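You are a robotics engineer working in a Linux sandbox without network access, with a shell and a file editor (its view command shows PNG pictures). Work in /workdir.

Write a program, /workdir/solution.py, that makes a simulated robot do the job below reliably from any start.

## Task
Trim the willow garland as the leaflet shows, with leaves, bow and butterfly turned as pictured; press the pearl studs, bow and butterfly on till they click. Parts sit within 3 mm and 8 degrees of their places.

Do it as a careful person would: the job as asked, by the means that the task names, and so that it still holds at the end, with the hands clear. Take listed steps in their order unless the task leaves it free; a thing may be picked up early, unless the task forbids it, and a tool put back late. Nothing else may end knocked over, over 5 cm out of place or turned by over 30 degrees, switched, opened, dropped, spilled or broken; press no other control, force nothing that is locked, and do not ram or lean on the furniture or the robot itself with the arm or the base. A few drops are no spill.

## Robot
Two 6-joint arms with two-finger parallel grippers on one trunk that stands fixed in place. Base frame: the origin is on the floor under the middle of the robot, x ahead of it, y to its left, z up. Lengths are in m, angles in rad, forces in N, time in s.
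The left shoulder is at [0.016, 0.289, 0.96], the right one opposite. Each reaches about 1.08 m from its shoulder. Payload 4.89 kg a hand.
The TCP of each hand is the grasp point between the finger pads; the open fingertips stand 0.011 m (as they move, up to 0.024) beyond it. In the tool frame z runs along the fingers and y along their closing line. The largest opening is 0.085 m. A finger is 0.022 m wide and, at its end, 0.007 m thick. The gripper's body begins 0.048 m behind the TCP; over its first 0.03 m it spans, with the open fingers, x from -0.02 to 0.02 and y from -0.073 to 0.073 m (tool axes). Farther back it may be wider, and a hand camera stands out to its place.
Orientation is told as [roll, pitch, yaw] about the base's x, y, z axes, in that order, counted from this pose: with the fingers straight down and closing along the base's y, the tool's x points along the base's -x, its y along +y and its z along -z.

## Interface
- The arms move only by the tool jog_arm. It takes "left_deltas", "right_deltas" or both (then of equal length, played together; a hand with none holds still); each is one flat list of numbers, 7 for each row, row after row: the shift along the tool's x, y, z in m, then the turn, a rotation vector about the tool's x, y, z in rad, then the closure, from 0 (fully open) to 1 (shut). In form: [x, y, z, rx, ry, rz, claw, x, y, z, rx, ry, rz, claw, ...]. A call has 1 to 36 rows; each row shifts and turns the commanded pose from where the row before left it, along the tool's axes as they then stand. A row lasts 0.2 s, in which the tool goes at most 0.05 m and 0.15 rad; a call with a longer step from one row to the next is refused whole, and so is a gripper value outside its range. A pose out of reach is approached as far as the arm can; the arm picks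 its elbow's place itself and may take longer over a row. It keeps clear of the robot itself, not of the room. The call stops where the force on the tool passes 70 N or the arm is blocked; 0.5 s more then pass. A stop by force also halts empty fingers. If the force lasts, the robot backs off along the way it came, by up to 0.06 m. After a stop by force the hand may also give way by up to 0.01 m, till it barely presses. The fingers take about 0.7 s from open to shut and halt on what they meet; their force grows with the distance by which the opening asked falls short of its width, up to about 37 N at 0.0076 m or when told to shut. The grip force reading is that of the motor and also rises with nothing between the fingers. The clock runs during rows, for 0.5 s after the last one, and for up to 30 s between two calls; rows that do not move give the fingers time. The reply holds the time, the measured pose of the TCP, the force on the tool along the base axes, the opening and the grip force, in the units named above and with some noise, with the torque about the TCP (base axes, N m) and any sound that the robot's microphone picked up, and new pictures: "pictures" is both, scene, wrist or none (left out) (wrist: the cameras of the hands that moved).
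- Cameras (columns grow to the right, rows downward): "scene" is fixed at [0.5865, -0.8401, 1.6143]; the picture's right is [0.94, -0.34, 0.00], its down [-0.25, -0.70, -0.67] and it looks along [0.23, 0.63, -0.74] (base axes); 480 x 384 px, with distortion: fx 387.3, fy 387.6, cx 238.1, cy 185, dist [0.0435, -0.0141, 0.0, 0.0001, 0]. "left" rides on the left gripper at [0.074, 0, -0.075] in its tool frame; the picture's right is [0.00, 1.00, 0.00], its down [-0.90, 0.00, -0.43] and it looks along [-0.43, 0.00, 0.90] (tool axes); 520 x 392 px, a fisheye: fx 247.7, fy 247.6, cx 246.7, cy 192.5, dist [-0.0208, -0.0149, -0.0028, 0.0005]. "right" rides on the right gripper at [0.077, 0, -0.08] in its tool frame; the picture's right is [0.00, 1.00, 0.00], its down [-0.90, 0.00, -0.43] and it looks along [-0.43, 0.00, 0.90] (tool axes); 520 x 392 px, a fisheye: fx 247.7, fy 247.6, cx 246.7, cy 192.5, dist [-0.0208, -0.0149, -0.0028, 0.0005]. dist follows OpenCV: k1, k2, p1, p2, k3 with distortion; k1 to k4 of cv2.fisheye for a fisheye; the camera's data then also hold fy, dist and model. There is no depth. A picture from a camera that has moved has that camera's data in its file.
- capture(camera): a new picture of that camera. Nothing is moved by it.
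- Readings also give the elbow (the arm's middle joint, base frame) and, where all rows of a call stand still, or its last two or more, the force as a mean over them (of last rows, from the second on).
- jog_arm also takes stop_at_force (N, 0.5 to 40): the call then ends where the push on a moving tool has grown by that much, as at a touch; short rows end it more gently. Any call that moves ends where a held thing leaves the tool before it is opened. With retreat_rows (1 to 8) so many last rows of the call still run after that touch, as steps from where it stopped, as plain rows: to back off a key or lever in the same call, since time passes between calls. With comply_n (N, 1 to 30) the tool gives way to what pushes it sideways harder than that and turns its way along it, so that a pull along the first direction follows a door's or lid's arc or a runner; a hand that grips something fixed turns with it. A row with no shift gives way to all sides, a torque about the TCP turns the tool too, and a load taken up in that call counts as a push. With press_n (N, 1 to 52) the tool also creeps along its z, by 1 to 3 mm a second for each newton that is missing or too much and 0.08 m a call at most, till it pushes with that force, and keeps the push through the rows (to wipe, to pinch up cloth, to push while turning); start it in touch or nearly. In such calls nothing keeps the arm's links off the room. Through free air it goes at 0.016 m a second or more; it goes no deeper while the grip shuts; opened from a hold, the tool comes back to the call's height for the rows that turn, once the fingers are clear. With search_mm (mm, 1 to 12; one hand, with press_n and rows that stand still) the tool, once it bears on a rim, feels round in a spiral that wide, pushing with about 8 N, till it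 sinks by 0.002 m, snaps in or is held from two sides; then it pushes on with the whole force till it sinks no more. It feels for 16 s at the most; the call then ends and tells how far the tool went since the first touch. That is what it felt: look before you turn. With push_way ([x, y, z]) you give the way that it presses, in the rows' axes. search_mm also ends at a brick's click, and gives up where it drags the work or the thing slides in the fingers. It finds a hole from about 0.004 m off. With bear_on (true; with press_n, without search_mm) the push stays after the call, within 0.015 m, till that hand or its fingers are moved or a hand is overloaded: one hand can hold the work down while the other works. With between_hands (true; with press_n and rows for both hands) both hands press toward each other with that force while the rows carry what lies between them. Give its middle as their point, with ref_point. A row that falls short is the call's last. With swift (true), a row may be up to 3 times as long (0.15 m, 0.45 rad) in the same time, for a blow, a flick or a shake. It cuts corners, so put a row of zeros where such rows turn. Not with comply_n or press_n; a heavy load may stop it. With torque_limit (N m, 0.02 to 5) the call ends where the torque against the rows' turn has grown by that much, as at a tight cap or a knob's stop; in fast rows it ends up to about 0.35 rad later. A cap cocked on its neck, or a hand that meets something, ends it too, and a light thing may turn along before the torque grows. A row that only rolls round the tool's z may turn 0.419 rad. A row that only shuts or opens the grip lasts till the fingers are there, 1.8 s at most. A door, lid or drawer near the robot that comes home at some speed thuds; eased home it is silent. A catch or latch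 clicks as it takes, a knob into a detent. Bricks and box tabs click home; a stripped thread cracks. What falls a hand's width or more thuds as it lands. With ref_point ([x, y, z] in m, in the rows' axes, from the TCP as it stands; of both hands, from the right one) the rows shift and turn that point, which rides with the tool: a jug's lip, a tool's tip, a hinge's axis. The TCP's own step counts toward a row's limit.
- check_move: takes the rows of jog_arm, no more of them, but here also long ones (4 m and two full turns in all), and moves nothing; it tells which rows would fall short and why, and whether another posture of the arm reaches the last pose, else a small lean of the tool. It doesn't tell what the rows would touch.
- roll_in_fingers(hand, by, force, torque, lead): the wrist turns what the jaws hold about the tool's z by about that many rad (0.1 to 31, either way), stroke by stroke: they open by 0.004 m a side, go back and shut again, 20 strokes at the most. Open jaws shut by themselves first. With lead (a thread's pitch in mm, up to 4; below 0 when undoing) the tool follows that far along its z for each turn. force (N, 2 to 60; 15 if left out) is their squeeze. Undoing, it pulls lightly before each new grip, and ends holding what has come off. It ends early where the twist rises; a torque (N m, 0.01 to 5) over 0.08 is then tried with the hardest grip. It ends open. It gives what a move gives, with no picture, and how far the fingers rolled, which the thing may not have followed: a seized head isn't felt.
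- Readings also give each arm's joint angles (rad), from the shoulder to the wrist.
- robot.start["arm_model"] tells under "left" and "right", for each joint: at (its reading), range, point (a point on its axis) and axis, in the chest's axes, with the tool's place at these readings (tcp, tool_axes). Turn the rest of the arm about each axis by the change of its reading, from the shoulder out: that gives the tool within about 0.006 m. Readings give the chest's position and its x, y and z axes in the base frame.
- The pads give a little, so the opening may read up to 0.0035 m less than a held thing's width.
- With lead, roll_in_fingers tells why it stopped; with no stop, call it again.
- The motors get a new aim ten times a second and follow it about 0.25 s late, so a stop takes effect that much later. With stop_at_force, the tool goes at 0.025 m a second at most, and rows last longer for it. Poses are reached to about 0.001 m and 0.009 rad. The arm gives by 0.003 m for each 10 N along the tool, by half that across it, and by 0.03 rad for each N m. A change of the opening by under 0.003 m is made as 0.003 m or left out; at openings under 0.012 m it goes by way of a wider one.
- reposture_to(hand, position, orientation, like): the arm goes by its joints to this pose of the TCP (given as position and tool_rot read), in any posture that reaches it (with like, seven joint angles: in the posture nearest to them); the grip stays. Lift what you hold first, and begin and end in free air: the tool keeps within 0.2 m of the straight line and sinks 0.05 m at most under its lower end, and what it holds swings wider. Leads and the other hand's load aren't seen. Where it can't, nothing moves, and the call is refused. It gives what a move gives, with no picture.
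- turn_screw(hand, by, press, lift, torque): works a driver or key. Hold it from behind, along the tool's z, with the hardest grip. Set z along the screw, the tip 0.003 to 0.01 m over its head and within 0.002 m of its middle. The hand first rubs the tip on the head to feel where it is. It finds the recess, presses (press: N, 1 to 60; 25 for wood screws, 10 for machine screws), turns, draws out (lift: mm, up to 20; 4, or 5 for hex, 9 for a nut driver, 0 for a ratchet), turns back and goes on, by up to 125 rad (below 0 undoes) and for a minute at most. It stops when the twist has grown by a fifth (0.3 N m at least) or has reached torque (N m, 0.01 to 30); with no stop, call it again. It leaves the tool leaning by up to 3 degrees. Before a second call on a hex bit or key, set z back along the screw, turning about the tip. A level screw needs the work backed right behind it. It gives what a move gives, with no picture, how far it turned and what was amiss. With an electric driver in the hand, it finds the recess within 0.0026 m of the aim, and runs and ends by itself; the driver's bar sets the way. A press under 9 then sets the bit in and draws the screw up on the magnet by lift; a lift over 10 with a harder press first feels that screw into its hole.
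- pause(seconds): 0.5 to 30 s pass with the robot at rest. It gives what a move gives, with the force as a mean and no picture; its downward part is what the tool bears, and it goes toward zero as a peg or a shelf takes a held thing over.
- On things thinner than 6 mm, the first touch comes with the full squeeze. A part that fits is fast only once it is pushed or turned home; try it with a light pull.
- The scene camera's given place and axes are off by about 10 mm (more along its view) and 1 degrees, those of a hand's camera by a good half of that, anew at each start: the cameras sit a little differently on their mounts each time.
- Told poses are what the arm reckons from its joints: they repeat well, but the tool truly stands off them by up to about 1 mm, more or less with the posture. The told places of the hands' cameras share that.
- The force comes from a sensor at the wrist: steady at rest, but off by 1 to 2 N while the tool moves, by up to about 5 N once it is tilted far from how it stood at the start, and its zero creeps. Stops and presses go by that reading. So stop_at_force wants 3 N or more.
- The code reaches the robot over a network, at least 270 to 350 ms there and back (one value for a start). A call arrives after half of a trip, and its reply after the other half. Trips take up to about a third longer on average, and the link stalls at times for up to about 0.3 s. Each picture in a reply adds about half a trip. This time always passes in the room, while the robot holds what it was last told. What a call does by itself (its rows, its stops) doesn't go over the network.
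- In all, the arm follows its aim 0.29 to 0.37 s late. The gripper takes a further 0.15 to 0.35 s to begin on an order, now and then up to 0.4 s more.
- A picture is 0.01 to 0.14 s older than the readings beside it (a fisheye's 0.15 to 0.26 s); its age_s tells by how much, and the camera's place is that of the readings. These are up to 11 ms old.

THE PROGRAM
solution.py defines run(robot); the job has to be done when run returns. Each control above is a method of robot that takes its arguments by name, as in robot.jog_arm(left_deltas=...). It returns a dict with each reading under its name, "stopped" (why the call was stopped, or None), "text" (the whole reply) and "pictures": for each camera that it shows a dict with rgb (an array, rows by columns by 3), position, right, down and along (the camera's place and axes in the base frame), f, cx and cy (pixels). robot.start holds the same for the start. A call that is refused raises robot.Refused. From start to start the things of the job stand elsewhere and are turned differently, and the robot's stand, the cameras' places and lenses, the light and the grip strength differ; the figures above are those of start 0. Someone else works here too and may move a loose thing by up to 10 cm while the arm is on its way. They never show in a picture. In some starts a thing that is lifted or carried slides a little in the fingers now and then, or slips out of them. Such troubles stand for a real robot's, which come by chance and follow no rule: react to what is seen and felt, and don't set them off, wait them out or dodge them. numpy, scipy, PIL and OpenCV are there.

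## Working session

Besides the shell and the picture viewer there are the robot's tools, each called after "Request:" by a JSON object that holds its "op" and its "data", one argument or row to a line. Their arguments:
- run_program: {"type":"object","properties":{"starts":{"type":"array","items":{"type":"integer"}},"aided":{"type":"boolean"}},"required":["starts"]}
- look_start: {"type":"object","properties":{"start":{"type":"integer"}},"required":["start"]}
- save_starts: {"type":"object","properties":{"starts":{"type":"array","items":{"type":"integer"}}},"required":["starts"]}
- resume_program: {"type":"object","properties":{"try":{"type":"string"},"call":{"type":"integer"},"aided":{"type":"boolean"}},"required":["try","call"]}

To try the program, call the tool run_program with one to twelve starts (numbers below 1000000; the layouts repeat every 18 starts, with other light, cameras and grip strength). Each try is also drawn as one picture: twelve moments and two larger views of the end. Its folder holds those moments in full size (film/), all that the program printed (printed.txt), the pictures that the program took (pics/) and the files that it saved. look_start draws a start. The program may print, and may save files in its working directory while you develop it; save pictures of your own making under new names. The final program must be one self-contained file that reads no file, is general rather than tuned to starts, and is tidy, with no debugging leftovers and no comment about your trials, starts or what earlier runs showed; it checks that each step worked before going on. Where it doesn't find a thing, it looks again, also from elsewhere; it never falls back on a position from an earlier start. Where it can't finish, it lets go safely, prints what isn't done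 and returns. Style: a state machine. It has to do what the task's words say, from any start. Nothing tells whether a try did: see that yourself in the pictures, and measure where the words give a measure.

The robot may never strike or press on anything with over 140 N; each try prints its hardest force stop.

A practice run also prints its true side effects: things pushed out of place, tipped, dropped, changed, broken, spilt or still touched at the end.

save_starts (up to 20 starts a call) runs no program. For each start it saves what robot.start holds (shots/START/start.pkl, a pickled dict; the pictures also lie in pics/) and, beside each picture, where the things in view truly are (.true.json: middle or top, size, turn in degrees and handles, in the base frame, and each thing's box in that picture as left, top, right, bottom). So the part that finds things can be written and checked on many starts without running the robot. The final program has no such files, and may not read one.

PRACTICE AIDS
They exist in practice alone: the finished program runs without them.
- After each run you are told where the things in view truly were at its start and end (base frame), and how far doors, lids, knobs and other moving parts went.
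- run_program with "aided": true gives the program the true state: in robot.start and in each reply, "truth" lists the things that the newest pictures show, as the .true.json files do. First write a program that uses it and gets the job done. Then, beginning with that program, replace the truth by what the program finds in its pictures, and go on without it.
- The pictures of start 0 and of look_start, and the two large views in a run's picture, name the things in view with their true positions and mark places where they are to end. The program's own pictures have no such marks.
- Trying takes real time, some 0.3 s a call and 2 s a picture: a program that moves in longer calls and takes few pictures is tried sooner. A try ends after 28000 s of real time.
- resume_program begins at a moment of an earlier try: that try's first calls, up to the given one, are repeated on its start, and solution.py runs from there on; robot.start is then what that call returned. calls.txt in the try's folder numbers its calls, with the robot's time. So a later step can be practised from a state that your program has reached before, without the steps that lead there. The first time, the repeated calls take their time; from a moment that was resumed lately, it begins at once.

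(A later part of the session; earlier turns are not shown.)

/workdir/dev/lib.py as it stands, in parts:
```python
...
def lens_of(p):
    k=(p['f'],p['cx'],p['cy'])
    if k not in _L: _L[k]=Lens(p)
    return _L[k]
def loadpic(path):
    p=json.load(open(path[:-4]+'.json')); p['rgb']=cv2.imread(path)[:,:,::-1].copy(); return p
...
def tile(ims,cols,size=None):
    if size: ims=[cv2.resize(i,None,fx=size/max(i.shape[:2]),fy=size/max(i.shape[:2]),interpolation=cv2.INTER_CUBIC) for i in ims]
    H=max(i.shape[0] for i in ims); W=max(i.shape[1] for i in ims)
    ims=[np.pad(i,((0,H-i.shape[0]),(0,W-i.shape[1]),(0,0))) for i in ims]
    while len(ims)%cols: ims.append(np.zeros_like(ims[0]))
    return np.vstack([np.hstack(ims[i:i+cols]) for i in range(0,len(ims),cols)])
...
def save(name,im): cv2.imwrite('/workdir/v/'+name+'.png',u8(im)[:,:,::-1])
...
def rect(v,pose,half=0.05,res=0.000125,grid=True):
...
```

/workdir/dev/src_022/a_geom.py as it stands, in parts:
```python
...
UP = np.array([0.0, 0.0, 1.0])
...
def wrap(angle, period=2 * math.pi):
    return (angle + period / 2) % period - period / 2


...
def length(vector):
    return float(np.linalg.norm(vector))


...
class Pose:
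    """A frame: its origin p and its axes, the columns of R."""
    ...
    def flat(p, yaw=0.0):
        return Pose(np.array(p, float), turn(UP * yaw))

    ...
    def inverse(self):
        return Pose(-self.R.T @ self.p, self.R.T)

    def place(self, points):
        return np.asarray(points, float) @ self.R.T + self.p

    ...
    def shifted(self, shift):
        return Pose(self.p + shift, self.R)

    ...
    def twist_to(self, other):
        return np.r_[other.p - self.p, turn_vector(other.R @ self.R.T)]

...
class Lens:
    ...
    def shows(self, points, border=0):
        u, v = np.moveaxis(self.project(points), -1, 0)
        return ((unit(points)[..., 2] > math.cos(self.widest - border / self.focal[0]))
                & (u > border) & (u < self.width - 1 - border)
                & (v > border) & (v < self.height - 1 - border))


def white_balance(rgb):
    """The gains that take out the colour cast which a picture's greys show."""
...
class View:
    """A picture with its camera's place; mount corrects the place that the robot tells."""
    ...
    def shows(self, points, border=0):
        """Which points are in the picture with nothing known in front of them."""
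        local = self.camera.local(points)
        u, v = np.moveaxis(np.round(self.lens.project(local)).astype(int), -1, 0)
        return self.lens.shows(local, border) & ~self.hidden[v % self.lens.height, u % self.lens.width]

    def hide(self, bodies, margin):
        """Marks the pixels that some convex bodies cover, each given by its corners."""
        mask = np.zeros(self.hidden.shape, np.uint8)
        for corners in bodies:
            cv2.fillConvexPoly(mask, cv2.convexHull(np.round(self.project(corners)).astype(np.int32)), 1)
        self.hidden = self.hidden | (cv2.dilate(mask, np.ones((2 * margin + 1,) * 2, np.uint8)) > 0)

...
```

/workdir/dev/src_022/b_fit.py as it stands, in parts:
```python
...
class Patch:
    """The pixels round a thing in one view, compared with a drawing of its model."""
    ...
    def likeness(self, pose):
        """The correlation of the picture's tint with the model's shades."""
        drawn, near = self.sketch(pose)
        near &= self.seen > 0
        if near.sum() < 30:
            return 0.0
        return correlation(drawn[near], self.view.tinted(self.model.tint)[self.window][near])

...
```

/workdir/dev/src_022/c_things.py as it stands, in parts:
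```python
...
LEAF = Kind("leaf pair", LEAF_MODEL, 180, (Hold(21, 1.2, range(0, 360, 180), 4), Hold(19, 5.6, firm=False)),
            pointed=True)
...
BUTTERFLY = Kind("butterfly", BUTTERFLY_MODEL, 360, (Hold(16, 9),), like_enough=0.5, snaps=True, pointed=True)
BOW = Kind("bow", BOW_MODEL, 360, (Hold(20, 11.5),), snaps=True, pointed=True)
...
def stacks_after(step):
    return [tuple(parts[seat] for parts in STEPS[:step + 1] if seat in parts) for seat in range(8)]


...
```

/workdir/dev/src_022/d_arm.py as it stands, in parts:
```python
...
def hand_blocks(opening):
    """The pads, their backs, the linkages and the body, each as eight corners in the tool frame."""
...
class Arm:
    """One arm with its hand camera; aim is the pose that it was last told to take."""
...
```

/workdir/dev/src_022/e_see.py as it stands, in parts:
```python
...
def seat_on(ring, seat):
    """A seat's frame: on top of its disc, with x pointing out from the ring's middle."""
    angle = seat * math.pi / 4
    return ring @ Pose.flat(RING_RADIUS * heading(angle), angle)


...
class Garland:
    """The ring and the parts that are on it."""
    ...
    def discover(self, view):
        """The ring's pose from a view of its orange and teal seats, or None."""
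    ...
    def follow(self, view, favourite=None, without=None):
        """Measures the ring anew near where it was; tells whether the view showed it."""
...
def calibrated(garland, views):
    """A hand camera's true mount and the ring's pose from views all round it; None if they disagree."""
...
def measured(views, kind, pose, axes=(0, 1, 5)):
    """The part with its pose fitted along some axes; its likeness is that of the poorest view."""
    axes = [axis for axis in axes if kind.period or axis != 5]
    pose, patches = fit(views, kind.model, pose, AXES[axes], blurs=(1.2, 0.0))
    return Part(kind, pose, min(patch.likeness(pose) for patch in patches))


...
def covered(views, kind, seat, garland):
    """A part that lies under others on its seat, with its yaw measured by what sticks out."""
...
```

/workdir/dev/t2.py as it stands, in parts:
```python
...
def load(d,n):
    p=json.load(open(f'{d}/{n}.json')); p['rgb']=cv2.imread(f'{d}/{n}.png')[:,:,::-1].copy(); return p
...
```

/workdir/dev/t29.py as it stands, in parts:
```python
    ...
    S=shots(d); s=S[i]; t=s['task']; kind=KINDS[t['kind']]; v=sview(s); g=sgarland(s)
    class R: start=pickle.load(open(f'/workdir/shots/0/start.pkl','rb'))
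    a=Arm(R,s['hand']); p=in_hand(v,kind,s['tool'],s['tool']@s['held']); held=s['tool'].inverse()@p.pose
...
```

Request:
{"op": "run_program", "data": {
  "starts": [2001,2002,2003,2004,2005,2006,2007,2008,2009,2010,2011,2012]
}}

```text
start 2001: the program ran to its end; ended at 898 s after 337 calls; force stops 0; side effects: none; picture: runs/022_start2001/film.png
truly, at the start (base frame, m): willow ring middle [0.805, -0.037, 0.772], turned -76.0 degrees; leaf pair middle [0.716, 0.201, 0.745], turned -63.0 degrees; leaf pair middle [0.561, 0.232, 0.745], turned 100.0 degrees; leaf pair middle [0.695, -0.247, 0.745], turned -84.0 degrees; leaf pair middle [0.718, -0.365, 0.745], turned -73.0 degrees; lace frill middle [0.672, 0.337, 0.745], turned 146.0 degrees; lace frill middle [0.827, -0.41, 0.745], turned 132.0 degrees; pink wooden flower middle [0.694, 0.15, 0.745], turned -66.0 degrees; pink wooden flower middle [0.783, -0.306, 0.745], turned 12.0 degrees; yellow wooden flower middle [1.023, -0.3, 0.745], turned -46.0 degrees; yellow wooden flower middle [0.887, 0.313, 0.745], turned -67.0 degrees; purple wooden flower middle [0.954, -0.23, 0.745], turned -5.0 degrees; purple wooden flower middle [0.777, 0.272, 0.745], turned 37.0 degrees; pearl stud middle [0.926, 0.402, 0.749], turned -146.0 degrees; pearl stud middle [0.984, -0.447, 0.749], turned 40.0 degrees; pearl stud middle [0.878, -0.48, 0.749], turned -127.0 degrees
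truly, at the end (base frame, m): willow ring middle [0.804, -0.037, 0.772], turned -76.0 degrees; leaf pair middle [0.858, 0.053, 0.779], turned 59.0 degrees; leaf pair middle [0.714, 0.016, 0.779], turned 149.0 degrees; leaf pair middle [0.895, -0.091, 0.779], turned -30.0 degrees; leaf pair middle [0.751, -0.128, 0.779], turned 60.0 degrees; lace frill middle [0.778, 0.064, 0.779], turned 124.0 degrees; lace frill middle [0.83, -0.14, 0.779], turned 145.0 degrees; pink wooden flower middle [0.714, 0.016, 0.79], turned -91.0 degrees; pink wooden flower middle [0.751, -0.128, 0.79], turned -1.0 degrees; yellow wooden flower middle [0.83, -0.139, 0.79], turned -16.0 degrees; yellow wooden flower middle [0.779, 0.064, 0.79], turned -76.0 degrees; purple wooden flower middle [0.895, -0.091, 0.79], turned 29.0 degrees; purple wooden flower middle [0.858, 0.053, 0.79], turned 59.0 degrees; pearl stud middle [0.778, 0.064, 0.804], turned -173.0 degrees; pearl stud middle [0.895, -0.091, 0.804], turned 60.0 degrees; pearl stud middle [0.83, -0.139, 0.804], turned -102.0 degrees
Setback: the yellow flower has shifted off the pads
Setback: the yellow flower slipped out
The garland is trimmed.

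start 2002: the program ran to its end; ended at 880 s after 313 calls; force stops 0; side effects: none; picture: runs/022_start2002/film.png
truly, at the start (base frame, m): willow ring middle [0.794, -0.095, 0.772], turned -79.0 degrees; leaf pair middle [0.614, 0.071, 0.745], turned -81.0 degrees; leaf pair middle [0.583, 0.181, 0.745], turned -156.0 degrees; leaf pair middle [0.728, -0.339, 0.745], turned -66.0 degrees; leaf pair middle [0.737, -0.563, 0.745], turned 136.0 degrees; lace frill middle [0.701, 0.258, 0.745], turned -64.0 degrees; lace frill middle [0.79, -0.452, 0.745], turned -82.0 degrees; pink wooden flower middle [0.694, 0.079, 0.745], turned -66.0 degrees; pink wooden flower middle [0.931, -0.301, 0.745], turned 118.0 degrees; yellow wooden flower middle [0.792, -0.278, 0.745], turned -64.0 degrees; yellow wooden flower middle [0.905, 0.335, 0.745], turned -117.0 degrees; purple wooden flower middle [1.045, -0.405, 0.745], turned -63.0 degrees; purple wooden flower middle [0.726, 0.14, 0.745], turned -51.0 degrees; pearl stud middle [0.824, 0.263, 0.749], turned 120.0 degrees; pearl stud middle [0.955, -0.437, 0.749], turned 100.0 degrees; pearl stud middle [1.014, -0.309, 0.749], turned -161.0 degrees
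truly, at the end (base frame, m): willow ring middle [0.794, -0.095, 0.772], turned -80.0 degrees; leaf pair middle [0.855, -0.01, 0.779], turned -125.0 degrees; leaf pair middle [0.709, -0.035, 0.779], turned 144.0 degrees; leaf pair middle [0.88, -0.155, 0.779], turned -35.0 degrees; leaf pair middle [0.734, -0.181, 0.779], turned -124.0 degrees; lace frill middle [0.777, 0.008, 0.779], turned -88.0 degrees; lace frill middle [0.812, -0.198, 0.779], turned -60.0 degrees; pink wooden flower middle [0.709, -0.035, 0.79], turned -94.0 degrees; pink wooden flower middle [0.734, -0.181, 0.79], turned 118.0 degrees; yellow wooden flower middle [0.812, -0.198, 0.79], turned -139.0 degrees; yellow wooden flower middle [0.777, 0.008, 0.79], turned -141.0 degrees; purple wooden flower middle [0.88, -0.155, 0.79], turned -35.0 degrees; purple wooden flower middle [0.855, -0.01, 0.79], turned -65.0 degrees; pearl stud middle [0.855, -0.009, 0.804], turned 94.0 degrees; pearl stud middle [0.812, -0.199, 0.804], turned 120.0 degrees; pearl stud middle [0.88, -0.156, 0.804], turned -165.0 degrees
The garland is trimmed.

start 2003: the program ran to its end; ended at 875 s after 311 calls; force stops 0; side effects: none; picture: runs/022_start2003/film.png
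truly, at the start (base frame, m): willow ring middle [0.794, -0.113, 0.772], turned -88.0 degrees; leaf pair middle [0.62, 0.057, 0.745], turned -80.0 degrees; leaf pair middle [0.646, 0.281, 0.745], turned -60.0 degrees; leaf pair middle [0.906, -0.518, 0.745], turned 171.0 degrees; leaf pair middle [0.745, -0.482, 0.745], turned 2.0 degrees; lace frill middle [0.924, 0.227, 0.745], turned -146.0 degrees; lace frill middle [1.005, -0.477, 0.745], turned 154.0 degrees; pink wooden flower middle [0.694, 0.079, 0.745], turned -66.0 degrees; pink wooden flower middle [0.807, -0.556, 0.745], turned 153.0 degrees; yellow wooden flower middle [0.66, -0.305, 0.745], turned 112.0 degrees; yellow wooden flower middle [0.795, 0.065, 0.745], turned -25.0 degrees; purple wooden flower middle [0.844, -0.374, 0.745], turned 138.0 degrees; purple wooden flower middle [0.621, 0.199, 0.745], turned 48.0 degrees; pearl stud middle [0.569, 0.278, 0.749], turned -77.0 degrees; pearl stud middle [0.998, -0.276, 0.749], turned -151.0 degrees; pearl stud middle [0.918, -0.326, 0.749], turned 59.0 degrees
truly, at the end (base frame, m): willow ring middle [0.793, -0.111, 0.772], turned -87.0 degrees; leaf pair middle [0.715, -0.04, 0.779], turned -42.0 degrees; leaf pair middle [0.863, -0.033, 0.779], turned 48.0 degrees; leaf pair middle [0.871, -0.181, 0.779], turned 138.0 degrees; leaf pair middle [0.722, -0.189, 0.779], turned 48.0 degrees; lace frill middle [0.787, -0.006, 0.779], turned -167.0 degrees; lace frill middle [0.799, -0.216, 0.779], turned 173.0 degrees; pink wooden flower middle [0.715, -0.041, 0.79], turned -102.0 degrees; pink wooden flower middle [0.723, -0.189, 0.79], turned 168.0 degrees; yellow wooden flower middle [0.799, -0.216, 0.79], turned 153.0 degrees; yellow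 wooden flower middle [0.787, -0.006, 0.79], turned 34.0 degrees; purple wooden flower middle [0.871, -0.181, 0.79], turned 138.0 degrees; purple wooden flower middle [0.864, -0.033, 0.79], turned -12.0 degrees; pearl stud middle [0.788, -0.006, 0.804], turned -93.0 degrees; pearl stud middle [0.871, -0.181, 0.804], turned -144.0 degrees; pearl stud middle [0.798, -0.216, 0.804], turned 62.0 degrees
The garland is trimmed.

start 2004: the program ran to its end; ended at 950 s after 344 calls; force stops 0; side effects: none; picture: runs/022_start2004/film.png
truly, at the start (base frame, m): willow ring middle [0.804, -0.02, 0.772], turned -90.0 degrees; leaf pair middle [0.868, 0.247, 0.745], turned 47.0 degrees; leaf pair middle [0.598, 0.226, 0.745], turned -84.0 degrees; leaf pair middle [0.689, -0.294, 0.745], turned 108.0 degrees; leaf pair middle [0.741, -0.368, 0.745], turned 54.0 degrees; lace frill middle [0.671, 0.331, 0.745], turned -79.0 degrees; lace frill middle [1.028, -0.393, 0.745], turned -137.0 degrees; pink wooden flower middle [0.816, 0.373, 0.745], turned 92.0 degrees; pink wooden flower middle [0.859, -0.309, 0.745], turned -36.0 degrees; yellow wooden flower middle [0.76, -0.217, 0.745], turned -55.0 degrees; yellow wooden flower middle [0.796, 0.146, 0.745], turned -17.0 degrees; purple wooden flower middle [0.96, -0.282, 0.745], turned -20.0 degrees; purple wooden flower middle [0.673, 0.171, 0.745], turned 167.0 degrees; pearl stud middle [0.594, 0.379, 0.749], turned -151.0 degrees; pearl stud middle [0.761, -0.475, 0.749], turned 69.0 degrees; pearl stud middle [0.956, -0.151, 0.749], turned -112.0 degrees
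truly, at the end (base frame, m): willow ring middle [0.804, -0.023, 0.772], turned -89.0 degrees; leaf pair middle [0.877, 0.053, 0.779], turned 46.0 degrees; leaf pair middle [0.728, 0.049, 0.779], turned -44.0 degrees; leaf pair middle [0.731, -0.099, 0.779], turned -134.0 degrees; leaf pair middle [0.879, -0.096, 0.779], turned -44.0 degrees; lace frill middle [0.801, 0.082, 0.779], turned -86.0 degrees; lace frill middle [0.806, -0.129, 0.779], turned -109.0 degrees; pink wooden flower middle [0.728, 0.049, 0.79], turned 16.0 degrees; pink wooden flower middle [0.731, -0.099, 0.79], turned -74.0 degrees; yellow wooden flower middle [0.806, -0.129, 0.79], turned -89.0 degrees; yellow wooden flower middle [0.802, 0.081, 0.79], turned 31.0 degrees; purple wooden flower middle [0.879, -0.096, 0.79], turned 16.0 degrees; purple wooden flower middle [0.876, 0.053, 0.79], turned 166.0 degrees; pearl stud middle [0.802, 0.082, 0.804], turned -180.0 degrees; pearl stud middle [0.731, -0.099, 0.804], turned 106.0 degrees; pearl stud middle [0.88, -0.096, 0.804], turned -105.0 degrees
Setback: the purple flower has shifted off the pads
Setback: the purple flower slipped out
Setback: the fingers did not close on the pearl stud
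The garland is trimmed.

start 2005: the program ran to its end; ended at 906 s after 325 calls; force stops 0; side effects: none; picture: runs/022_start2005/film.png
truly, at the start (base frame, m): willow ring middle [0.794, -0.024, 0.772], turned -79.0 degrees; leaf pair middle [0.626, 0.136, 0.745], turned -68.0 degrees; leaf pair middle [0.596, 0.263, 0.745], turned -84.0 degrees; leaf pair middle [0.695, -0.247, 0.745], turned -84.0 degrees; leaf pair middle [0.905, -0.422, 0.745], turned -141.0 degrees; lace frill middle [0.743, 0.415, 0.745], turned 106.0 degrees; lace frill middle [0.771, -0.436, 0.745], turned -68.0 degrees; pink wooden flower middle [0.673, 0.187, 0.745], turned -79.0 degrees; pink wooden flower middle [0.829, -0.318, 0.745], turned 15.0 degrees; yellow wooden flower middle [0.969, -0.229, 0.745], turned -23.0 degrees; yellow wooden flower middle [0.875, 0.197, 0.745], turned -131.0 degrees; purple wooden flower middle [0.809, -0.169, 0.745], turned -43.0 degrees; purple wooden flower middle [0.925, 0.305, 0.745], turned 142.0 degrees; pearl stud middle [0.92, 0.228, 0.749], turned -131.0 degrees; pearl stud middle [1.002, -0.294, 0.749], turned -112.0 degrees; pearl stud middle [0.929, -0.279, 0.749], turned 143.0 degrees
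truly, at the end (base frame, m): willow ring middle [0.794, -0.022, 0.772], turned -77.0 degrees; leaf pair middle [0.85, 0.066, 0.779], turned 57.0 degrees; leaf pair middle [0.705, 0.034, 0.779], turned -32.0 degrees; leaf pair middle [0.738, -0.111, 0.779], turned -122.0 degrees; leaf pair middle [0.882, -0.078, 0.779], turned 148.0 degrees; lace frill middle [0.771, 0.08, 0.779], turned 88.0 degrees; lace frill middle [0.816, -0.124, 0.779], turned -38.0 degrees; pink wooden flower middle [0.706, 0.034, 0.79], turned -93.0 degrees; pink wooden flower middle [0.738, -0.111, 0.79], turned -2.0 degrees; yellow wooden flower middle [0.816, -0.124, 0.79], turned -17.0 degrees; yellow wooden flower middle [0.771, 0.08, 0.79], turned -137.0 degrees; purple wooden flower middle [0.882, -0.078, 0.79], turned -92.0 degrees; purple wooden flower middle [0.85, 0.066, 0.79], turned 118.0 degrees; pearl stud middle [0.85, 0.066, 0.804], turned -144.0 degrees; pearl stud middle [0.882, -0.079, 0.804], turned -94.0 degrees; pearl stud middle [0.816, -0.125, 0.804], turned 156.0 degrees
Setback: the fingers did not come down round the leaf pair
Setback: the butterfly is not where it was
The garland is trimmed.

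start 2006: the program ran to its end; ended at 960 s after 337 calls; force stops 0; side effects: none; picture: runs/022_start2006/film.png
truly, at the start (base frame, m): willow ring middle [0.801, -0.024, 0.772], turned -81.0 degrees; leaf pair middle [0.63, 0.373, 0.745], turned 48.0 degrees; leaf pair middle [0.59, 0.274, 0.745], turned -80.0 degrees; leaf pair middle [0.695, -0.247, 0.745], turned -84.0 degrees; leaf pair middle [0.736, -0.379, 0.745], turned -85.0 degrees; lace frill middle [0.703, 0.321, 0.745], turned -68.0 degrees; lace frill middle [0.785, -0.497, 0.745], turned 50.0 degrees; pink wooden flower middle [0.667, 0.131, 0.745], turned -80.0 degrees; pink wooden flower middle [0.809, -0.338, 0.745], turned 46.0 degrees; yellow wooden flower middle [1.065, -0.369, 0.745], turned 122.0 degrees; yellow wooden flower middle [0.932, 0.306, 0.745], turned 88.0 degrees; purple wooden flower middle [0.921, -0.228, 0.745], turned 155.0 degrees; purple wooden flower middle [0.683, 0.234, 0.745], turned -32.0 degrees; pearl stud middle [0.898, 0.246, 0.749], turned -76.0 degrees; pearl stud middle [0.722, -0.456, 0.749], turned -10.0 degrees; pearl stud middle [0.88, -0.444, 0.749], turned -43.0 degrees
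truly, at the end (base frame, m): willow ring middle [0.803, -0.021, 0.772], turned -83.0 degrees; leaf pair middle [0.867, 0.061, 0.779], turned 52.0 degrees; leaf pair middle [0.72, 0.043, 0.779], turned -40.0 degrees; leaf pair middle [0.738, -0.105, 0.779], turned 53.0 degrees; leaf pair middle [0.885, -0.085, 0.779], turned -35.0 degrees; lace frill middle [0.79, 0.082, 0.779], turned -84.0 degrees; lace frill middle [0.816, -0.126, 0.779], turned 80.0 degrees; pink wooden flower middle [0.72, 0.043, 0.79], turned -102.0 degrees; pink wooden flower middle [0.739, -0.105, 0.79], turned 51.0 degrees; yellow wooden flower middle [0.816, -0.125, 0.79], turned 160.0 degrees; yellow wooden flower middle [0.79, 0.082, 0.79], turned 33.0 degrees; purple wooden flower middle [0.885, -0.086, 0.79], turned -152.0 degrees; purple wooden flower middle [0.867, 0.061, 0.79], turned -7.0 degrees; pearl stud middle [0.867, 0.062, 0.804], turned -88.0 degrees; pearl stud middle [0.738, -0.105, 0.804], turned 14.0 degrees; pearl stud middle [0.816, -0.126, 0.804], turned -26.0 degrees
Setback: the fingers did not come down round the yellow flower
Setback: the butterfly slipped out
The garland is trimmed.

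start 2007: the program ran to its end; ended at 865 s after 322 calls; force stops 0; side effects: none; picture: runs/022_start2007/film.png
truly, at the start (base frame, m): willow ring middle [0.794, -0.026, 0.772], turned -80.0 degrees; leaf pair middle [0.624, 0.136, 0.745], turned -72.0 degrees; leaf pair middle [0.619, 0.263, 0.745], turned -83.0 degrees; leaf pair middle [0.695, -0.247, 0.745], turned -84.0 degrees; leaf pair middle [0.728, -0.395, 0.745], turned -100.0 degrees; lace frill middle [0.654, 0.365, 0.745], turned 46.0 degrees; lace frill middle [0.824, -0.483, 0.745], turned 125.0 degrees; pink wooden flower middle [0.69, 0.194, 0.745], turned -136.0 degrees; pink wooden flower middle [1.02, -0.335, 0.745], turned 102.0 degrees; yellow wooden flower middle [0.851, -0.296, 0.745], turned -177.0 degrees; yellow wooden flower middle [0.9, 0.264, 0.745], turned -54.0 degrees; purple wooden flower middle [0.997, -0.223, 0.745], turned 63.0 degrees; purple wooden flower middle [0.927, 0.361, 0.745], turned -52.0 degrees; pearl stud middle [0.86, 0.301, 0.749], turned 30.0 degrees; pearl stud middle [0.906, -0.266, 0.749], turned 68.0 degrees; pearl stud middle [0.861, -0.416, 0.749], turned 157.0 degrees
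truly, at the end (base frame, m): willow ring middle [0.799, -0.029, 0.772], turned -81.0 degrees; leaf pair middle [0.715, 0.033, 0.779], turned -37.0 degrees; leaf pair middle [0.861, 0.056, 0.779], turned 55.0 degrees; leaf pair middle [0.738, -0.113, 0.779], turned 54.0 degrees; leaf pair middle [0.884, -0.091, 0.779], turned 145.0 degrees; lace frill middle [0.784, 0.074, 0.779], turned 19.0 degrees; lace frill middle [0.816, -0.132, 0.779], turned 162.0 degrees; pink wooden flower middle [0.715, 0.033, 0.79], turned -156.0 degrees; pink wooden flower middle [0.738, -0.113, 0.79], turned 115.0 degrees; yellow wooden flower middle [0.815, -0.133, 0.79], turned -141.0 degrees; yellow wooden flower middle [0.784, 0.074, 0.79], turned -81.0 degrees; purple wooden flower middle [0.885, -0.091, 0.79], turned 84.0 degrees; purple wooden flower middle [0.861, 0.056, 0.79], turned -66.0 degrees; pearl stud middle [0.862, 0.056, 0.804], turned 7.0 degrees; pearl stud middle [0.815, -0.133, 0.804], turned 77.0 degrees; pearl stud middle [0.737, -0.114, 0.804], turned 179.0 degrees
The garland is trimmed.

start 2008: the program ran to its end; ended at 884 s after 327 calls; force stops 0; side effects: none; picture: runs/022_start2008/film.png
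truly, at the start (base frame, m): willow ring middle [0.794, -0.024, 0.772], turned -79.0 degrees; leaf pair middle [0.746, 0.248, 0.745], turned -1.0 degrees; leaf pair middle [0.596, 0.263, 0.745], turned -84.0 degrees; leaf pair middle [0.67, -0.225, 0.745], turned -142.0 degrees; leaf pair middle [0.715, -0.411, 0.745], turned -124.0 degrees; lace frill middle [0.678, 0.329, 0.745], turned -115.0 degrees; lace frill middle [0.824, -0.477, 0.745], turned -180.0 degrees; pink wooden flower middle [0.698, 0.161, 0.745], turned -77.0 degrees; pink wooden flower middle [0.736, -0.29, 0.745], turned 122.0 degrees; yellow wooden flower middle [1.043, -0.321, 0.745], turned 154.0 degrees; yellow wooden flower middle [0.805, 0.31, 0.745], turned -44.0 degrees; purple wooden flower middle [0.865, -0.304, 0.745], turned -13.0 degrees; purple wooden flower middle [0.603, 0.382, 0.745], turned -131.0 degrees; pearl stud middle [0.904, 0.25, 0.749], turned -52.0 degrees; pearl stud middle [1.017, -0.392, 0.749], turned 89.0 degrees; pearl stud middle [0.919, -0.196, 0.749], turned -179.0 degrees
truly, at the end (base frame, m): willow ring middle [0.795, -0.023, 0.772], turned -78.0 degrees; leaf pair middle [0.852, 0.065, 0.779], turned 57.0 degrees; leaf pair middle [0.707, 0.034, 0.779], turned -33.0 degrees; leaf pair middle [0.882, -0.08, 0.779], turned 147.0 degrees; leaf pair middle [0.737, -0.111, 0.779], turned -123.0 degrees; lace frill middle [0.773, 0.08, 0.779], turned -138.0 degrees; lace frill middle [0.816, -0.126, 0.779], turned -158.0 degrees; pink wooden flower middle [0.707, 0.034, 0.79], turned -93.0 degrees; pink wooden flower middle [0.737, -0.11, 0.79], turned 116.0 degrees; yellow wooden flower middle [0.816, -0.125, 0.79], turned -138.0 degrees; yellow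 wooden flower middle [0.773, 0.079, 0.79], turned -79.0 degrees; purple wooden flower middle [0.882, -0.08, 0.79], turned 28.0 degrees; purple wooden flower middle [0.852, 0.065, 0.79], turned -123.0 degrees; pearl stud middle [0.852, 0.065, 0.804], turned -66.0 degrees; pearl stud middle [0.816, -0.126, 0.804], turned 101.0 degrees; pearl stud middle [0.882, -0.081, 0.804], turned -178.0 degrees
Setback: the fingers did not come down round the leaf pair
The garland is trimmed.

start 2009: the program ran to its end; ended at 869 s after 315 calls; force stops 0; side effects: none; picture: runs/022_start2009/film.png
truly, at the start (base frame, m): willow ring middle [0.83, -0.059, 0.772], turned -79.0 degrees; leaf pair middle [0.663, 0.149, 0.745], turned 36.0 degrees; leaf pair middle [0.631, 0.228, 0.745], turned -84.0 degrees; leaf pair middle [0.707, -0.283, 0.745], turned -138.0 degrees; leaf pair middle [0.79, -0.431, 0.745], turned -52.0 degrees; lace frill middle [1.013, 0.323, 0.745], turned -40.0 degrees; lace frill middle [0.96, -0.473, 0.745], turned 15.0 degrees; pink wooden flower middle [0.709, 0.097, 0.745], turned -63.0 degrees; pink wooden flower middle [1.057, -0.283, 0.745], turned 43.0 degrees; yellow wooden flower middle [0.775, -0.519, 0.745], turned 62.0 degrees; yellow wooden flower middle [0.734, 0.392, 0.745], turned -150.0 degrees; purple wooden flower middle [0.949, -0.289, 0.745], turned -68.0 degrees; purple wooden flower middle [0.712, 0.29, 0.745], turned 104.0 degrees; pearl stud middle [0.916, 0.224, 0.749], turned 172.0 degrees; pearl stud middle [0.9, -0.349, 0.749], turned -25.0 degrees; pearl stud middle [0.728, -0.333, 0.749], turned -141.0 degrees
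truly, at the end (base frame, m): willow ring middle [0.827, -0.059, 0.772], turned -79.0 degrees; leaf pair middle [0.886, 0.028, 0.779], turned 56.0 degrees; leaf pair middle [0.741, 0.0, 0.779], turned -34.0 degrees; leaf pair middle [0.768, -0.145, 0.779], turned -124.0 degrees; leaf pair middle [0.914, -0.117, 0.779], turned -34.0 degrees; lace frill middle [0.808, 0.044, 0.779], turned -58.0 degrees; lace frill middle [0.847, -0.161, 0.779], turned 41.0 degrees; pink wooden flower middle [0.74, 0.0, 0.79], turned -34.0 degrees; pink wooden flower middle [0.768, -0.146, 0.79], turned -4.0 degrees; yellow wooden flower middle [0.847, -0.161, 0.79], turned 41.0 degrees; yellow wooden flower middle [0.808, 0.044, 0.79], turned 161.0 degrees; purple wooden flower middle [0.914, -0.117, 0.79], turned -34.0 degrees; purple wooden flower middle [0.886, 0.028, 0.79], turned 116.0 degrees; pearl stud middle [0.886, 0.028, 0.804], turned 156.0 degrees; pearl stud middle [0.914, -0.118, 0.804], turned -9.0 degrees; pearl stud middle [0.768, -0.146, 0.804], turned -126.0 degrees
The garland is trimmed.

start 2010: the program ran to its end; ended at 873 s after 315 calls; force stops 0; side effects: none; picture: runs/022_start2010/film.png
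truly, at the start (base frame, m): willow ring middle [0.801, -0.093, 0.772], turned -77.0 degrees; leaf pair middle [0.631, 0.063, 0.745], turned -78.0 degrees; leaf pair middle [0.59, 0.188, 0.745], turned -88.0 degrees; leaf pair middle [1.079, -0.477, 0.745], turned -74.0 degrees; leaf pair middle [0.729, -0.435, 0.745], turned -59.0 degrees; lace frill middle [0.704, 0.29, 0.745], turned -102.0 degrees; lace frill middle [0.771, -0.563, 0.745], turned 25.0 degrees; pink wooden flower middle [0.568, 0.303, 0.745], turned -57.0 degrees; pink wooden flower middle [0.689, -0.319, 0.745], turned 62.0 degrees; yellow wooden flower middle [0.909, -0.338, 0.745], turned -56.0 degrees; yellow wooden flower middle [0.959, 0.249, 0.745], turned -46.0 degrees; purple wooden flower middle [1.019, -0.385, 0.745], turned 144.0 degrees; purple wooden flower middle [0.667, 0.145, 0.745], turned -29.0 degrees; pearl stud middle [0.872, 0.255, 0.749], turned 179.0 degrees; pearl stud middle [0.929, -0.484, 0.749], turned -92.0 degrees; pearl stud middle [0.738, -0.37, 0.749], turned 154.0 degrees
truly, at the end (base frame, m): willow ring middle [0.802, -0.092, 0.772], turned -77.0 degrees; leaf pair middle [0.858, -0.003, 0.779], turned -126.0 degrees; leaf pair middle [0.713, -0.036, 0.779], turned 148.0 degrees; leaf pair middle [0.891, -0.147, 0.779], turned -33.0 degrees; leaf pair middle [0.747, -0.18, 0.779], turned 61.0 degrees; lace frill middle [0.779, 0.011, 0.779], turned -119.0 degrees; lace frill middle [0.826, -0.194, 0.779], turned 65.0 degrees; pink wooden flower middle [0.714, -0.036, 0.79], turned -92.0 degrees; pink wooden flower middle [0.747, -0.18, 0.79], turned 59.0 degrees; yellow wooden flower middle [0.826, -0.194, 0.79], turned -75.0 degrees; yellow wooden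 flower middle [0.779, 0.011, 0.79], turned -80.0 degrees; purple wooden flower middle [0.891, -0.148, 0.79], turned -151.0 degrees; purple wooden flower middle [0.858, -0.003, 0.79], turned -63.0 degrees; pearl stud middle [0.858, -0.003, 0.804], turned 156.0 degrees; pearl stud middle [0.826, -0.194, 0.804], turned -78.0 degrees; pearl stud middle [0.746, -0.181, 0.804], turned 172.0 degrees
The garland is trimmed.

start 2011: the program ran to its end; ended at 945 s after 340 calls; force stops 0; side effects: none; picture: runs/022_start2011/film.png
truly, at the start (base frame, m): willow ring middle [0.794, -0.024, 0.772], turned -79.0 degrees; leaf pair middle [0.592, 0.147, 0.745], turned 101.0 degrees; leaf pair middle [0.562, 0.267, 0.745], turned 89.0 degrees; leaf pair middle [0.695, -0.247, 0.745], turned -84.0 degrees; leaf pair middle [0.728, -0.398, 0.745], turned -78.0 degrees; lace frill middle [0.671, 0.331, 0.745], turned -79.0 degrees; lace frill middle [1.008, -0.431, 0.745], turned 159.0 degrees; pink wooden flower middle [0.727, 0.181, 0.745], turned -61.0 degrees; pink wooden flower middle [0.8, -0.335, 0.745], turned -71.0 degrees; yellow wooden flower middle [0.87, -0.162, 0.745], turned -19.0 degrees; yellow wooden flower middle [0.897, 0.303, 0.745], turned -139.0 degrees; purple wooden flower middle [0.857, -0.271, 0.745], turned -1.0 degrees; purple wooden flower middle [0.649, 0.227, 0.745], turned -11.0 degrees; pearl stud middle [0.814, 0.347, 0.749], turned -12.0 degrees; pearl stud middle [0.999, -0.26, 0.749], turned 40.0 degrees; pearl stud middle [0.9, -0.227, 0.749], turned 148.0 degrees
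truly, at the end (base frame, m): willow ring middle [0.791, -0.009, 0.772], turned -70.0 degrees; leaf pair middle [0.835, 0.086, 0.779], turned -115.0 degrees; leaf pair middle [0.696, 0.035, 0.779], turned 155.0 degrees; leaf pair middle [0.747, -0.104, 0.779], turned 65.0 degrees; leaf pair middle [0.886, -0.054, 0.779], turned -26.0 degrees; lace frill middle [0.755, 0.09, 0.779], turned -90.0 degrees; lace frill middle [0.826, -0.108, 0.779], turned -171.0 degrees; pink wooden flower middle [0.695, 0.036, 0.79], turned -85.0 degrees; pink wooden flower middle [0.747, -0.104, 0.79], turned -54.0 degrees; yellow wooden flower middle [0.827, -0.108, 0.79], turned 169.0 degrees; yellow wooden flower middle [0.755, 0.09, 0.79], turned -131.0 degrees; purple wooden flower middle [0.886, -0.054, 0.79], turned 34.0 degrees; purple wooden flower middle [0.835, 0.086, 0.79], turned 4.0 degrees; pearl stud middle [0.755, 0.09, 0.804], turned -24.0 degrees; pearl stud middle [0.886, -0.053, 0.804], turned 54.0 degrees; pearl stud middle [0.826, -0.108, 0.804], turned 169.0 degrees
Setback: the bow is turned wrongly
Setback: the bow is turned wrongly
Setback: the bow is turned wrongly
The garland is trimmed.

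start 2012: the program ran to its end; ended at 846 s after 312 calls; force stops 0; side effects: none; picture: runs/022_start2012/film.png
truly, at the start (base frame, m): willow ring middle [0.799, -0.017, 0.772], turned -83.0 degrees; leaf pair middle [0.619, 0.146, 0.745], turned -73.0 degrees; leaf pair middle [0.603, 0.326, 0.745], turned 111.0 degrees; leaf pair middle [0.703, -0.253, 0.745], turned -79.0 degrees; leaf pair middle [0.684, -0.357, 0.745], turned 110.0 degrees; lace frill middle [0.95, 0.448, 0.745], turned -70.0 degrees; lace frill middle [0.771, -0.461, 0.745], turned 151.0 degrees; pink wooden flower middle [0.927, 0.252, 0.745], turned -156.0 degrees; pink wooden flower middle [0.794, -0.331, 0.745], turned 22.0 degrees; yellow wooden flower middle [0.967, -0.321, 0.745], turned -97.0 degrees; yellow wooden flower middle [0.718, 0.321, 0.745], turned 124.0 degrees; purple wooden flower middle [0.873, -0.283, 0.745], turned 128.0 degrees; purple wooden flower middle [0.687, 0.245, 0.745], turned -128.0 degrees; pearl stud middle [0.569, 0.207, 0.749], turned -137.0 degrees; pearl stud middle [0.961, -0.405, 0.749], turned -82.0 degrees; pearl stud middle [0.856, -0.385, 0.749], turned -74.0 degrees
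truly, at the end (base frame, m): willow ring middle [0.797, -0.017, 0.772], turned -83.0 degrees; leaf pair middle [0.713, 0.047, 0.779], turned -38.0 degrees; leaf pair middle [0.861, 0.065, 0.779], turned -128.0 degrees; leaf pair middle [0.88, -0.081, 0.779], turned -37.0 degrees; leaf pair middle [0.732, -0.1, 0.779], turned -127.0 degrees; lace frill middle [0.783, 0.086, 0.779], turned -102.0 degrees; lace frill middle [0.81, -0.121, 0.779], turned 177.0 degrees; pink wooden flower middle [0.714, 0.046, 0.79], turned 142.0 degrees; pink wooden flower middle [0.732, -0.1, 0.79], turned -8.0 degrees; yellow wooden flower middle [0.81, -0.121, 0.79], turned -82.0 degrees; yellow wooden flower middle [0.783, 0.086, 0.79], turned 98.0 degrees; purple wooden flower middle [0.88, -0.082, 0.79], turned 143.0 degrees; purple wooden flower middle [0.861, 0.065, 0.79], turned -128.0 degrees; pearl stud middle [0.783, 0.087, 0.804], turned -138.0 degrees; pearl stud middle [0.88, -0.081, 0.804], turned -60.0 degrees; pearl stud middle [0.733, -0.101, 0.804], turned -55.0 degrees
The garland is trimmed.
```

```bash
cd /workdir; ls runs/022_start2011 runs/022_start2011/film; ls runs/022_start2011/pics | tail -30; tail -45 runs/022_start2011/calls.txt | cut -c1-220; cat dev/fin.py; cmp solution.py <(cat src/*.py) && echo same
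```

```text
runs/022_start2011:
calls.txt
film
film.png
pics
printed.txt
solution.py

runs/022_start2011/film:
00_0s.png
01_28s.png
02_84s.png
03_127s.png
04_191s.png
05_241s.png
06_303s.png
07_380s.png
08_472s.png
09_618s.png
10_766s.png
11_945s.png
316_right.json
316_right.png
319_right.json
319_right.png
325_right.json
325_right.png
329_right.json
329_right.png
331_right.json
331_right.png
341_right.json
341_right.png
343_left.json
343_left.png
347_left.json
347_left.png
349_left.json
349_left.png
360_left.json
360_left.png
368_left.json
368_left.png
375_left.json
375_left.png
382_left.json
382_left.png
383_left.json
383_left.png
384_left.json
384_left.png
296 837.1 s jog_arm
297 838.9 s jog_arm
298 841.1 s jog_arm
299 846.5 s jog_arm
300 850.2 s jog_arm
301 852.1 s jog_arm
302 854.4 s jog_arm
303 856.0 s jog_arm
304 858.6 s jog_arm
305 862.5 s jog_arm
306 866.1 s jog_arm
307 868.0 s jog_arm
308 869.8 s jog_arm
309 871.9 s jog_arm
310 874.0 s jog_arm
311 876.0 s jog_arm
312 878.0 s jog_arm
313 880.1 s jog_arm
314 882.1 s jog_arm
315 884.4 s jog_arm
316 886.6 s jog_arm
317 889.2 s jog_arm
318 891.5 s jog_arm
319 893.6 s jog_arm
320 896.6 s jog_arm
321 898.4 s jog_arm
322 899.9 s jog_arm
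323 901.7 s jog_arm
324 904.5 s jog_arm
325 906.7 s jog_arm
326 908.7 s jog_arm
327 911.7 s jog_arm
328 913.6 s jog_arm
329 915.0 s jog_arm
330 916.8 s jog_arm
331 919.1 s jog_arm
332 921.4 s jog_arm
333 923.4 s jog_arm
334 926.1 s jog_arm
335 927.9 s jog_arm
336 929.4 s jog_arm
337 931.2 s jog_arm
338 935.7 s jog_arm
339 938.0 s jog_arm
340 944.7 s jog_arm
exec(open('/workdir/dev/lib.py').read())
ims=[]
for d in sys.argv[1:]:
    S=shots(d); o=[]
    for kind,seat in ((BUTTERFLY,0),(BOW,4)):
        i=[i for i,s in enumerate(S) if s['state']=='verify' and s['task']['kind']==KINDS.index(kind)][-1]
        v=sview(S[i]); g=sgarland(S[i]); g.follow(v,without=seat); P=seat_on(g.pose,seat)
        f=measured([v],kind,P); t=P.twist_to(f.pose); o.append('%s %.1fmm %.1fdeg'%(kind.name,length(t[:2])*1e3,math.degrees(t[5])))
    s=[s for s in S if s['state']=='verify'][-1]; v=sview(s); P=sgarland(s).pose
    ims.append(rect(v,P.shifted(UP*0.015)@Pose.flat([0,0,0],-math.pi/2),0.16,0.001,False)); print(d,*o)
save('a',tile(ims,4))
same
```

View /workdir/runs/022_start2011/film.png

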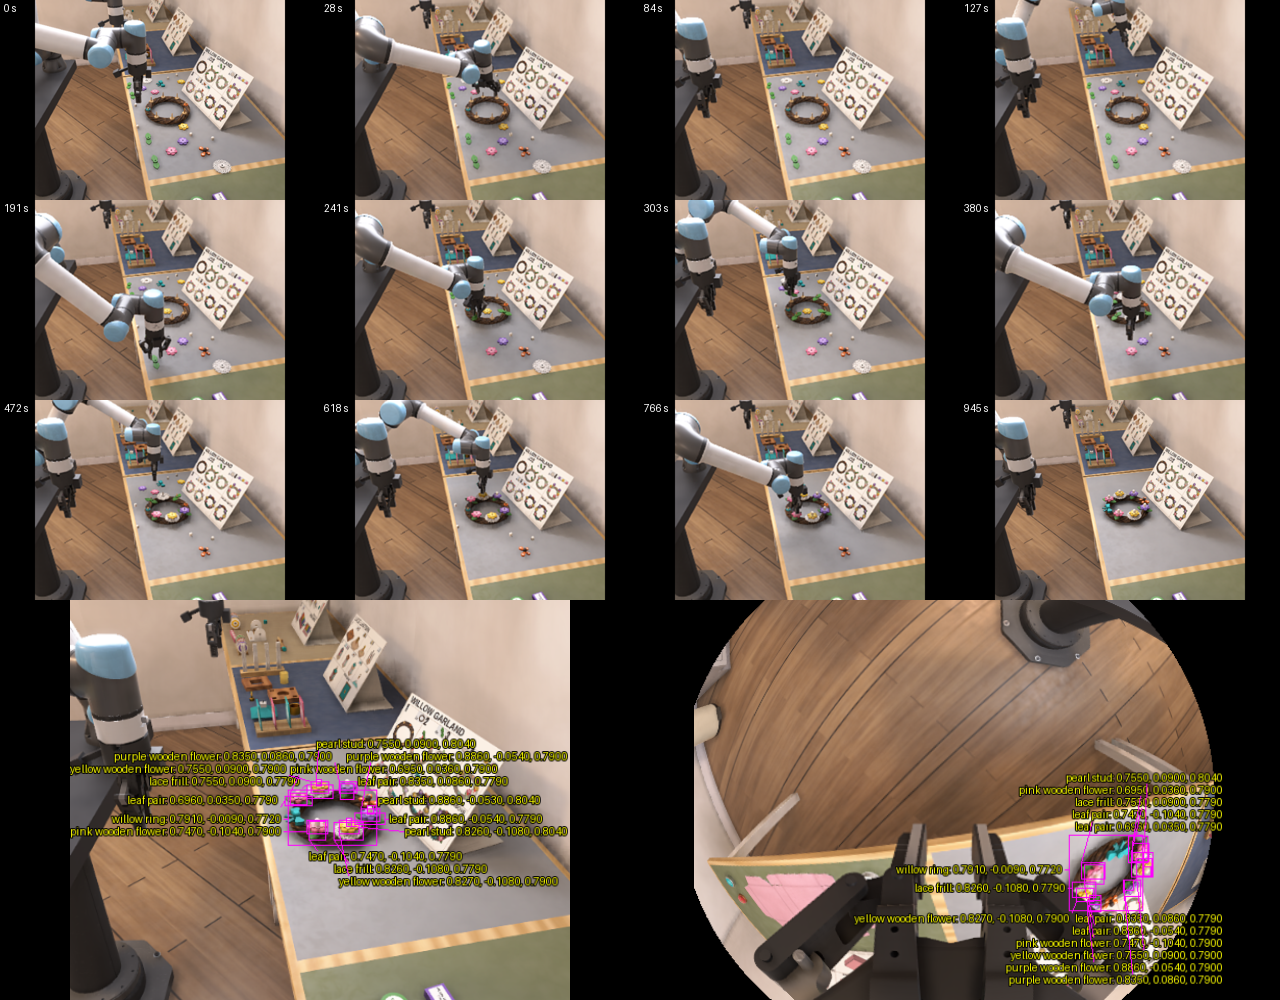

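```bash
cd /workdir; sed -n 20,60p dev/lib.py; ls runs/022_start2011/pics | head -12; cat runs/022_start2011/pics/384_left.json | head -c 600
```

```text
    return np.vstack([np.hstack(ims[i:i+cols]) for i in range(0,len(ims),cols)])
def u8(im): return np.clip(im,0,255).astype(np.uint8)
def save(name,im): cv2.imwrite('/workdir/v/'+name+'.png',u8(im)[:,:,::-1])
def triple(p): return [u8(p.rgb),u8(p.drawn),u8(128+2*(p.rgb-p.drawn)*p.seen[...,None])]
def mount0(hand):
    x=pickle.load(open(f'/workdir/dev/mount0_{hand}.pkl','rb')); return Pose(x[:3],turn(x[3:6]))
def rect(v,pose,half=0.05,res=0.000125,grid=True):
    a=np.arange(-half,half,res); X,Y=np.meshgrid(a,-a)
    uv=v.project(pose.place(np.dstack([X,Y,0*X]))).astype(np.float32)
    im=u8(cv2.remap(v.rgb,uv[...,0],uv[...,1],cv2.INTER_CUBIC))
    if grid:
        for g in np.arange(-4,5)*0.01:
            k=int(round((g+half)/res))
            if 0<=k<len(a): im[k,::4]=255*(g==0); im[::4,k]=255*(g==0)
    return im
def loadrun(d,cal=None):
    out=[]; L=pickle.load(open(d+'/log.pkl','rb')); n=int(d.split('start')[1])
    class R: start=pickle.load(open(f'/workdir/shots/{n}/start.pkl','rb'))
    A={h:Arm(R,h) for h in ('left','right')}
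    G={h:white_balance([e for e in L if e['hand']==h and e['tag']=='ring'][0]['pic']['rgb']) for h in A}
    for e in L:
        h=e['hand']; v=View(e['pic'],A[h].lens,Pose(*cal[n,h][:2]) if cal else None,G[h]); v.tool=v.told@A[h].bracket.inverse()
        v.hide([v.tool.place(b) for b in hand_blocks(0.085)],2 if cal else 0); v.tag=e['tag']; v.hand=h; out.append(v)
    return out
def truth(n): return json.load(open(f'/workdir/shots/{n%18}/pics/000_scene.true.json'))['things']
def PP(x): return None if x is None else Pose(*x)
def shots(d):
    S=pickle.load(open(f'/workdir/runs/{d}/shots.pkl','rb'))
    for s in S:
        for k in ('tool','mount','ring','held'): s[k]=PP(s[k])
    return S
def sview(s,hide=True):
    v=View(s['pic'],lens_of(s['pic']),s['mount'],s['gains'])
    if hide: v.hide([s['tool'].place(b) for b in hand_blocks(s['opening'])],2)
    return v
def sgarland(s):
    g=Garland(); g.pose=s['ring']; g.stacks=[tuple(KINDS[k] for k in st) for st in s['stacks']]; return g
000_left.json
000_left.png
000_right.json
000_right.png
000_scene.json
000_scene.png
002_right.json
002_right.png
004_right.json
004_right.png
005_right.json
005_right.png
{"position": [0.7283, 0.007, 1.0034], "right": [0.3736, 0.9276, -0.0052], "down": [0.8162, -0.3261, 0.4771], "along": [0.4408, -0.1824, -0.8789], "f": 247.7, "cx": 246.7, "cy": 192.5, "fy": 247.6, "dist": [-0.0208, -0.0149, -0.0028, 0.0005], "model": "fisheye", "age_s": 0.219}
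```

```bash
cd /workdir; cat > dev/fin2.py <<'EOF'
"""Measures the end state of runs of a plain build from their own last pictures: python dev/fin2.py name runs/..."""
exec(open('/workdir/dev/lib.py').read())
ims=[]
for d in sys.argv[2:]:
    files=[f for f in sorted(glob.glob(d+'/pics/*.png'),key=lambda f:int(os.path.basename(f).split('_')[0])) if 'scene' not in f and not os.path.basename(f).startswith('000')]
    hand='left' if 'left' in os.path.basename(files[-1]) else 'right'
    own=[f for f in files if hand in os.path.basename(f)]
    first=loadpic(files[0]); g=Garland()
    for k,f in enumerate(files):
        p=loadpic(f); g.pose=g.discover(View(p,lens_of(p),None,white_balance(first['rgb'])))
        if g.pose: break
    start=k+1 if hand=='right' else 0
    gains=white_balance(loadpic(own[0])['rgb'])
    p0=loadpic(d+f'/pics/000_{hand}.png')
    def view(f,mount=None):
        p=loadpic(f); return View(p,lens_of(p),mount,gains)
    mount,ring=calibrated(g,[view(f) for f in own[start:start+6]])
    g.pose=ring; g.stacks=stacks_after(4)
    V=[view(f,mount) for f in own[-2:]]
    class R: start=pickle.load(open('/workdir/shots/0/start.pkl','rb'))
    br=Arm(R,hand).bracket
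    for v in V: v.hide([(v.told@br.inverse()).place(b) for b in hand_blocks(0.085)],2)
    ok=[g.follow(v) for v in V+V]
    o=[]
    for kind,seat in ((BUTTERFLY,0),(BOW,4)):
        P=seat_on(g.pose,seat); W=[v for v in V if v.shows(P.p,15)]
        st=max((Pose.flat(P.p,P.yaw+math.radians(a)) for a in range(-20,21,5)),key=lambda Q:sum(Patch(v,kind.model,Q).likeness(Q) for v in W))
        f=measured(W,kind,st); t=P.twist_to(f.pose); o.append('%s %.2f %.1fmm %+.1fdeg'%(kind.name,f.likeness,length(t[:2])*1e3,math.degrees(t[5])))
    o.append('leaves '+' '.join('%+.1f'%math.degrees(wrap(covered(V,LEAF,s,g).pose.yaw-seat_on(g.pose,s).yaw)) for s in (1,3,5,7)))
    print(os.path.basename(d),all(ok[2:]),*o,flush=True)
    im=rect(V[-1],g.pose.shifted(UP*0.015)@Pose.flat([0,0,0],-math.pi/2),0.16,0.001,False).copy()
    cv2.putText(im,d.split('start')[1],(130,165),0,0.7,(255,255,0),2); ims.append(im)
save(sys.argv[1],tile(ims,4))
EOF
python dev/fin2.py a runs/022_start20??
```

```text
022_start2001 True butterfly 0.51 0.1mm +0.3deg bow 0.91 0.3mm -1.2deg leaves -0.2 -0.0 +0.5 +0.5
022_start2002 True butterfly 0.41 0.0mm -0.8deg bow 0.88 0.2mm +0.3deg leaves +0.6 -1.1 +0.6 +0.5
022_start2003 True butterfly 0.43 0.1mm -1.4deg bow 0.90 0.1mm +1.2deg leaves +0.6 -0.4 -0.2 +1.0
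022_start2004 True butterfly 0.44 0.2mm +0.9deg bow 0.89 0.4mm -1.0deg leaves -0.9 +0.2 -0.3 -0.0
022_start2005 True butterfly 0.33 0.1mm +0.7deg bow 0.92 0.1mm +0.1deg leaves -0.3 -0.0 -0.0 +0.1
022_start2006 True butterfly 0.49 0.2mm -0.3deg bow 0.91 0.1mm -1.0deg leaves -0.2 -2.4 +1.1 +3.0
022_start2007 True butterfly 0.56 0.2mm +1.4deg bow 0.90 0.6mm -1.3deg leaves +1.1 -0.8 +0.3 +0.5
022_start2008 True butterfly 0.39 0.2mm +1.2deg bow 0.88 0.5mm -0.9deg leaves -0.3 +0.3 +1.0 -0.3
022_start2009 True butterfly 0.45 0.2mm -0.7deg bow 0.90 0.2mm -1.0deg leaves +0.3 -0.1 +0.3 -0.1
022_start2010 True butterfly 0.52 0.1mm +0.2deg bow 0.90 0.2mm +0.5deg leaves -2.7 -0.5 +3.8 +0.1
022_start2011 True butterfly 0.32 0.3mm -0.6deg bow 0.91 0.3mm -6.6deg leaves -0.4 +0.4 +0.0 -0.2
022_start2012 True butterfly 0.41 0.2mm +0.3deg bow 0.89 0.3mm -0.5deg leaves +0.1 +0.2 +0.7 -0.1
```

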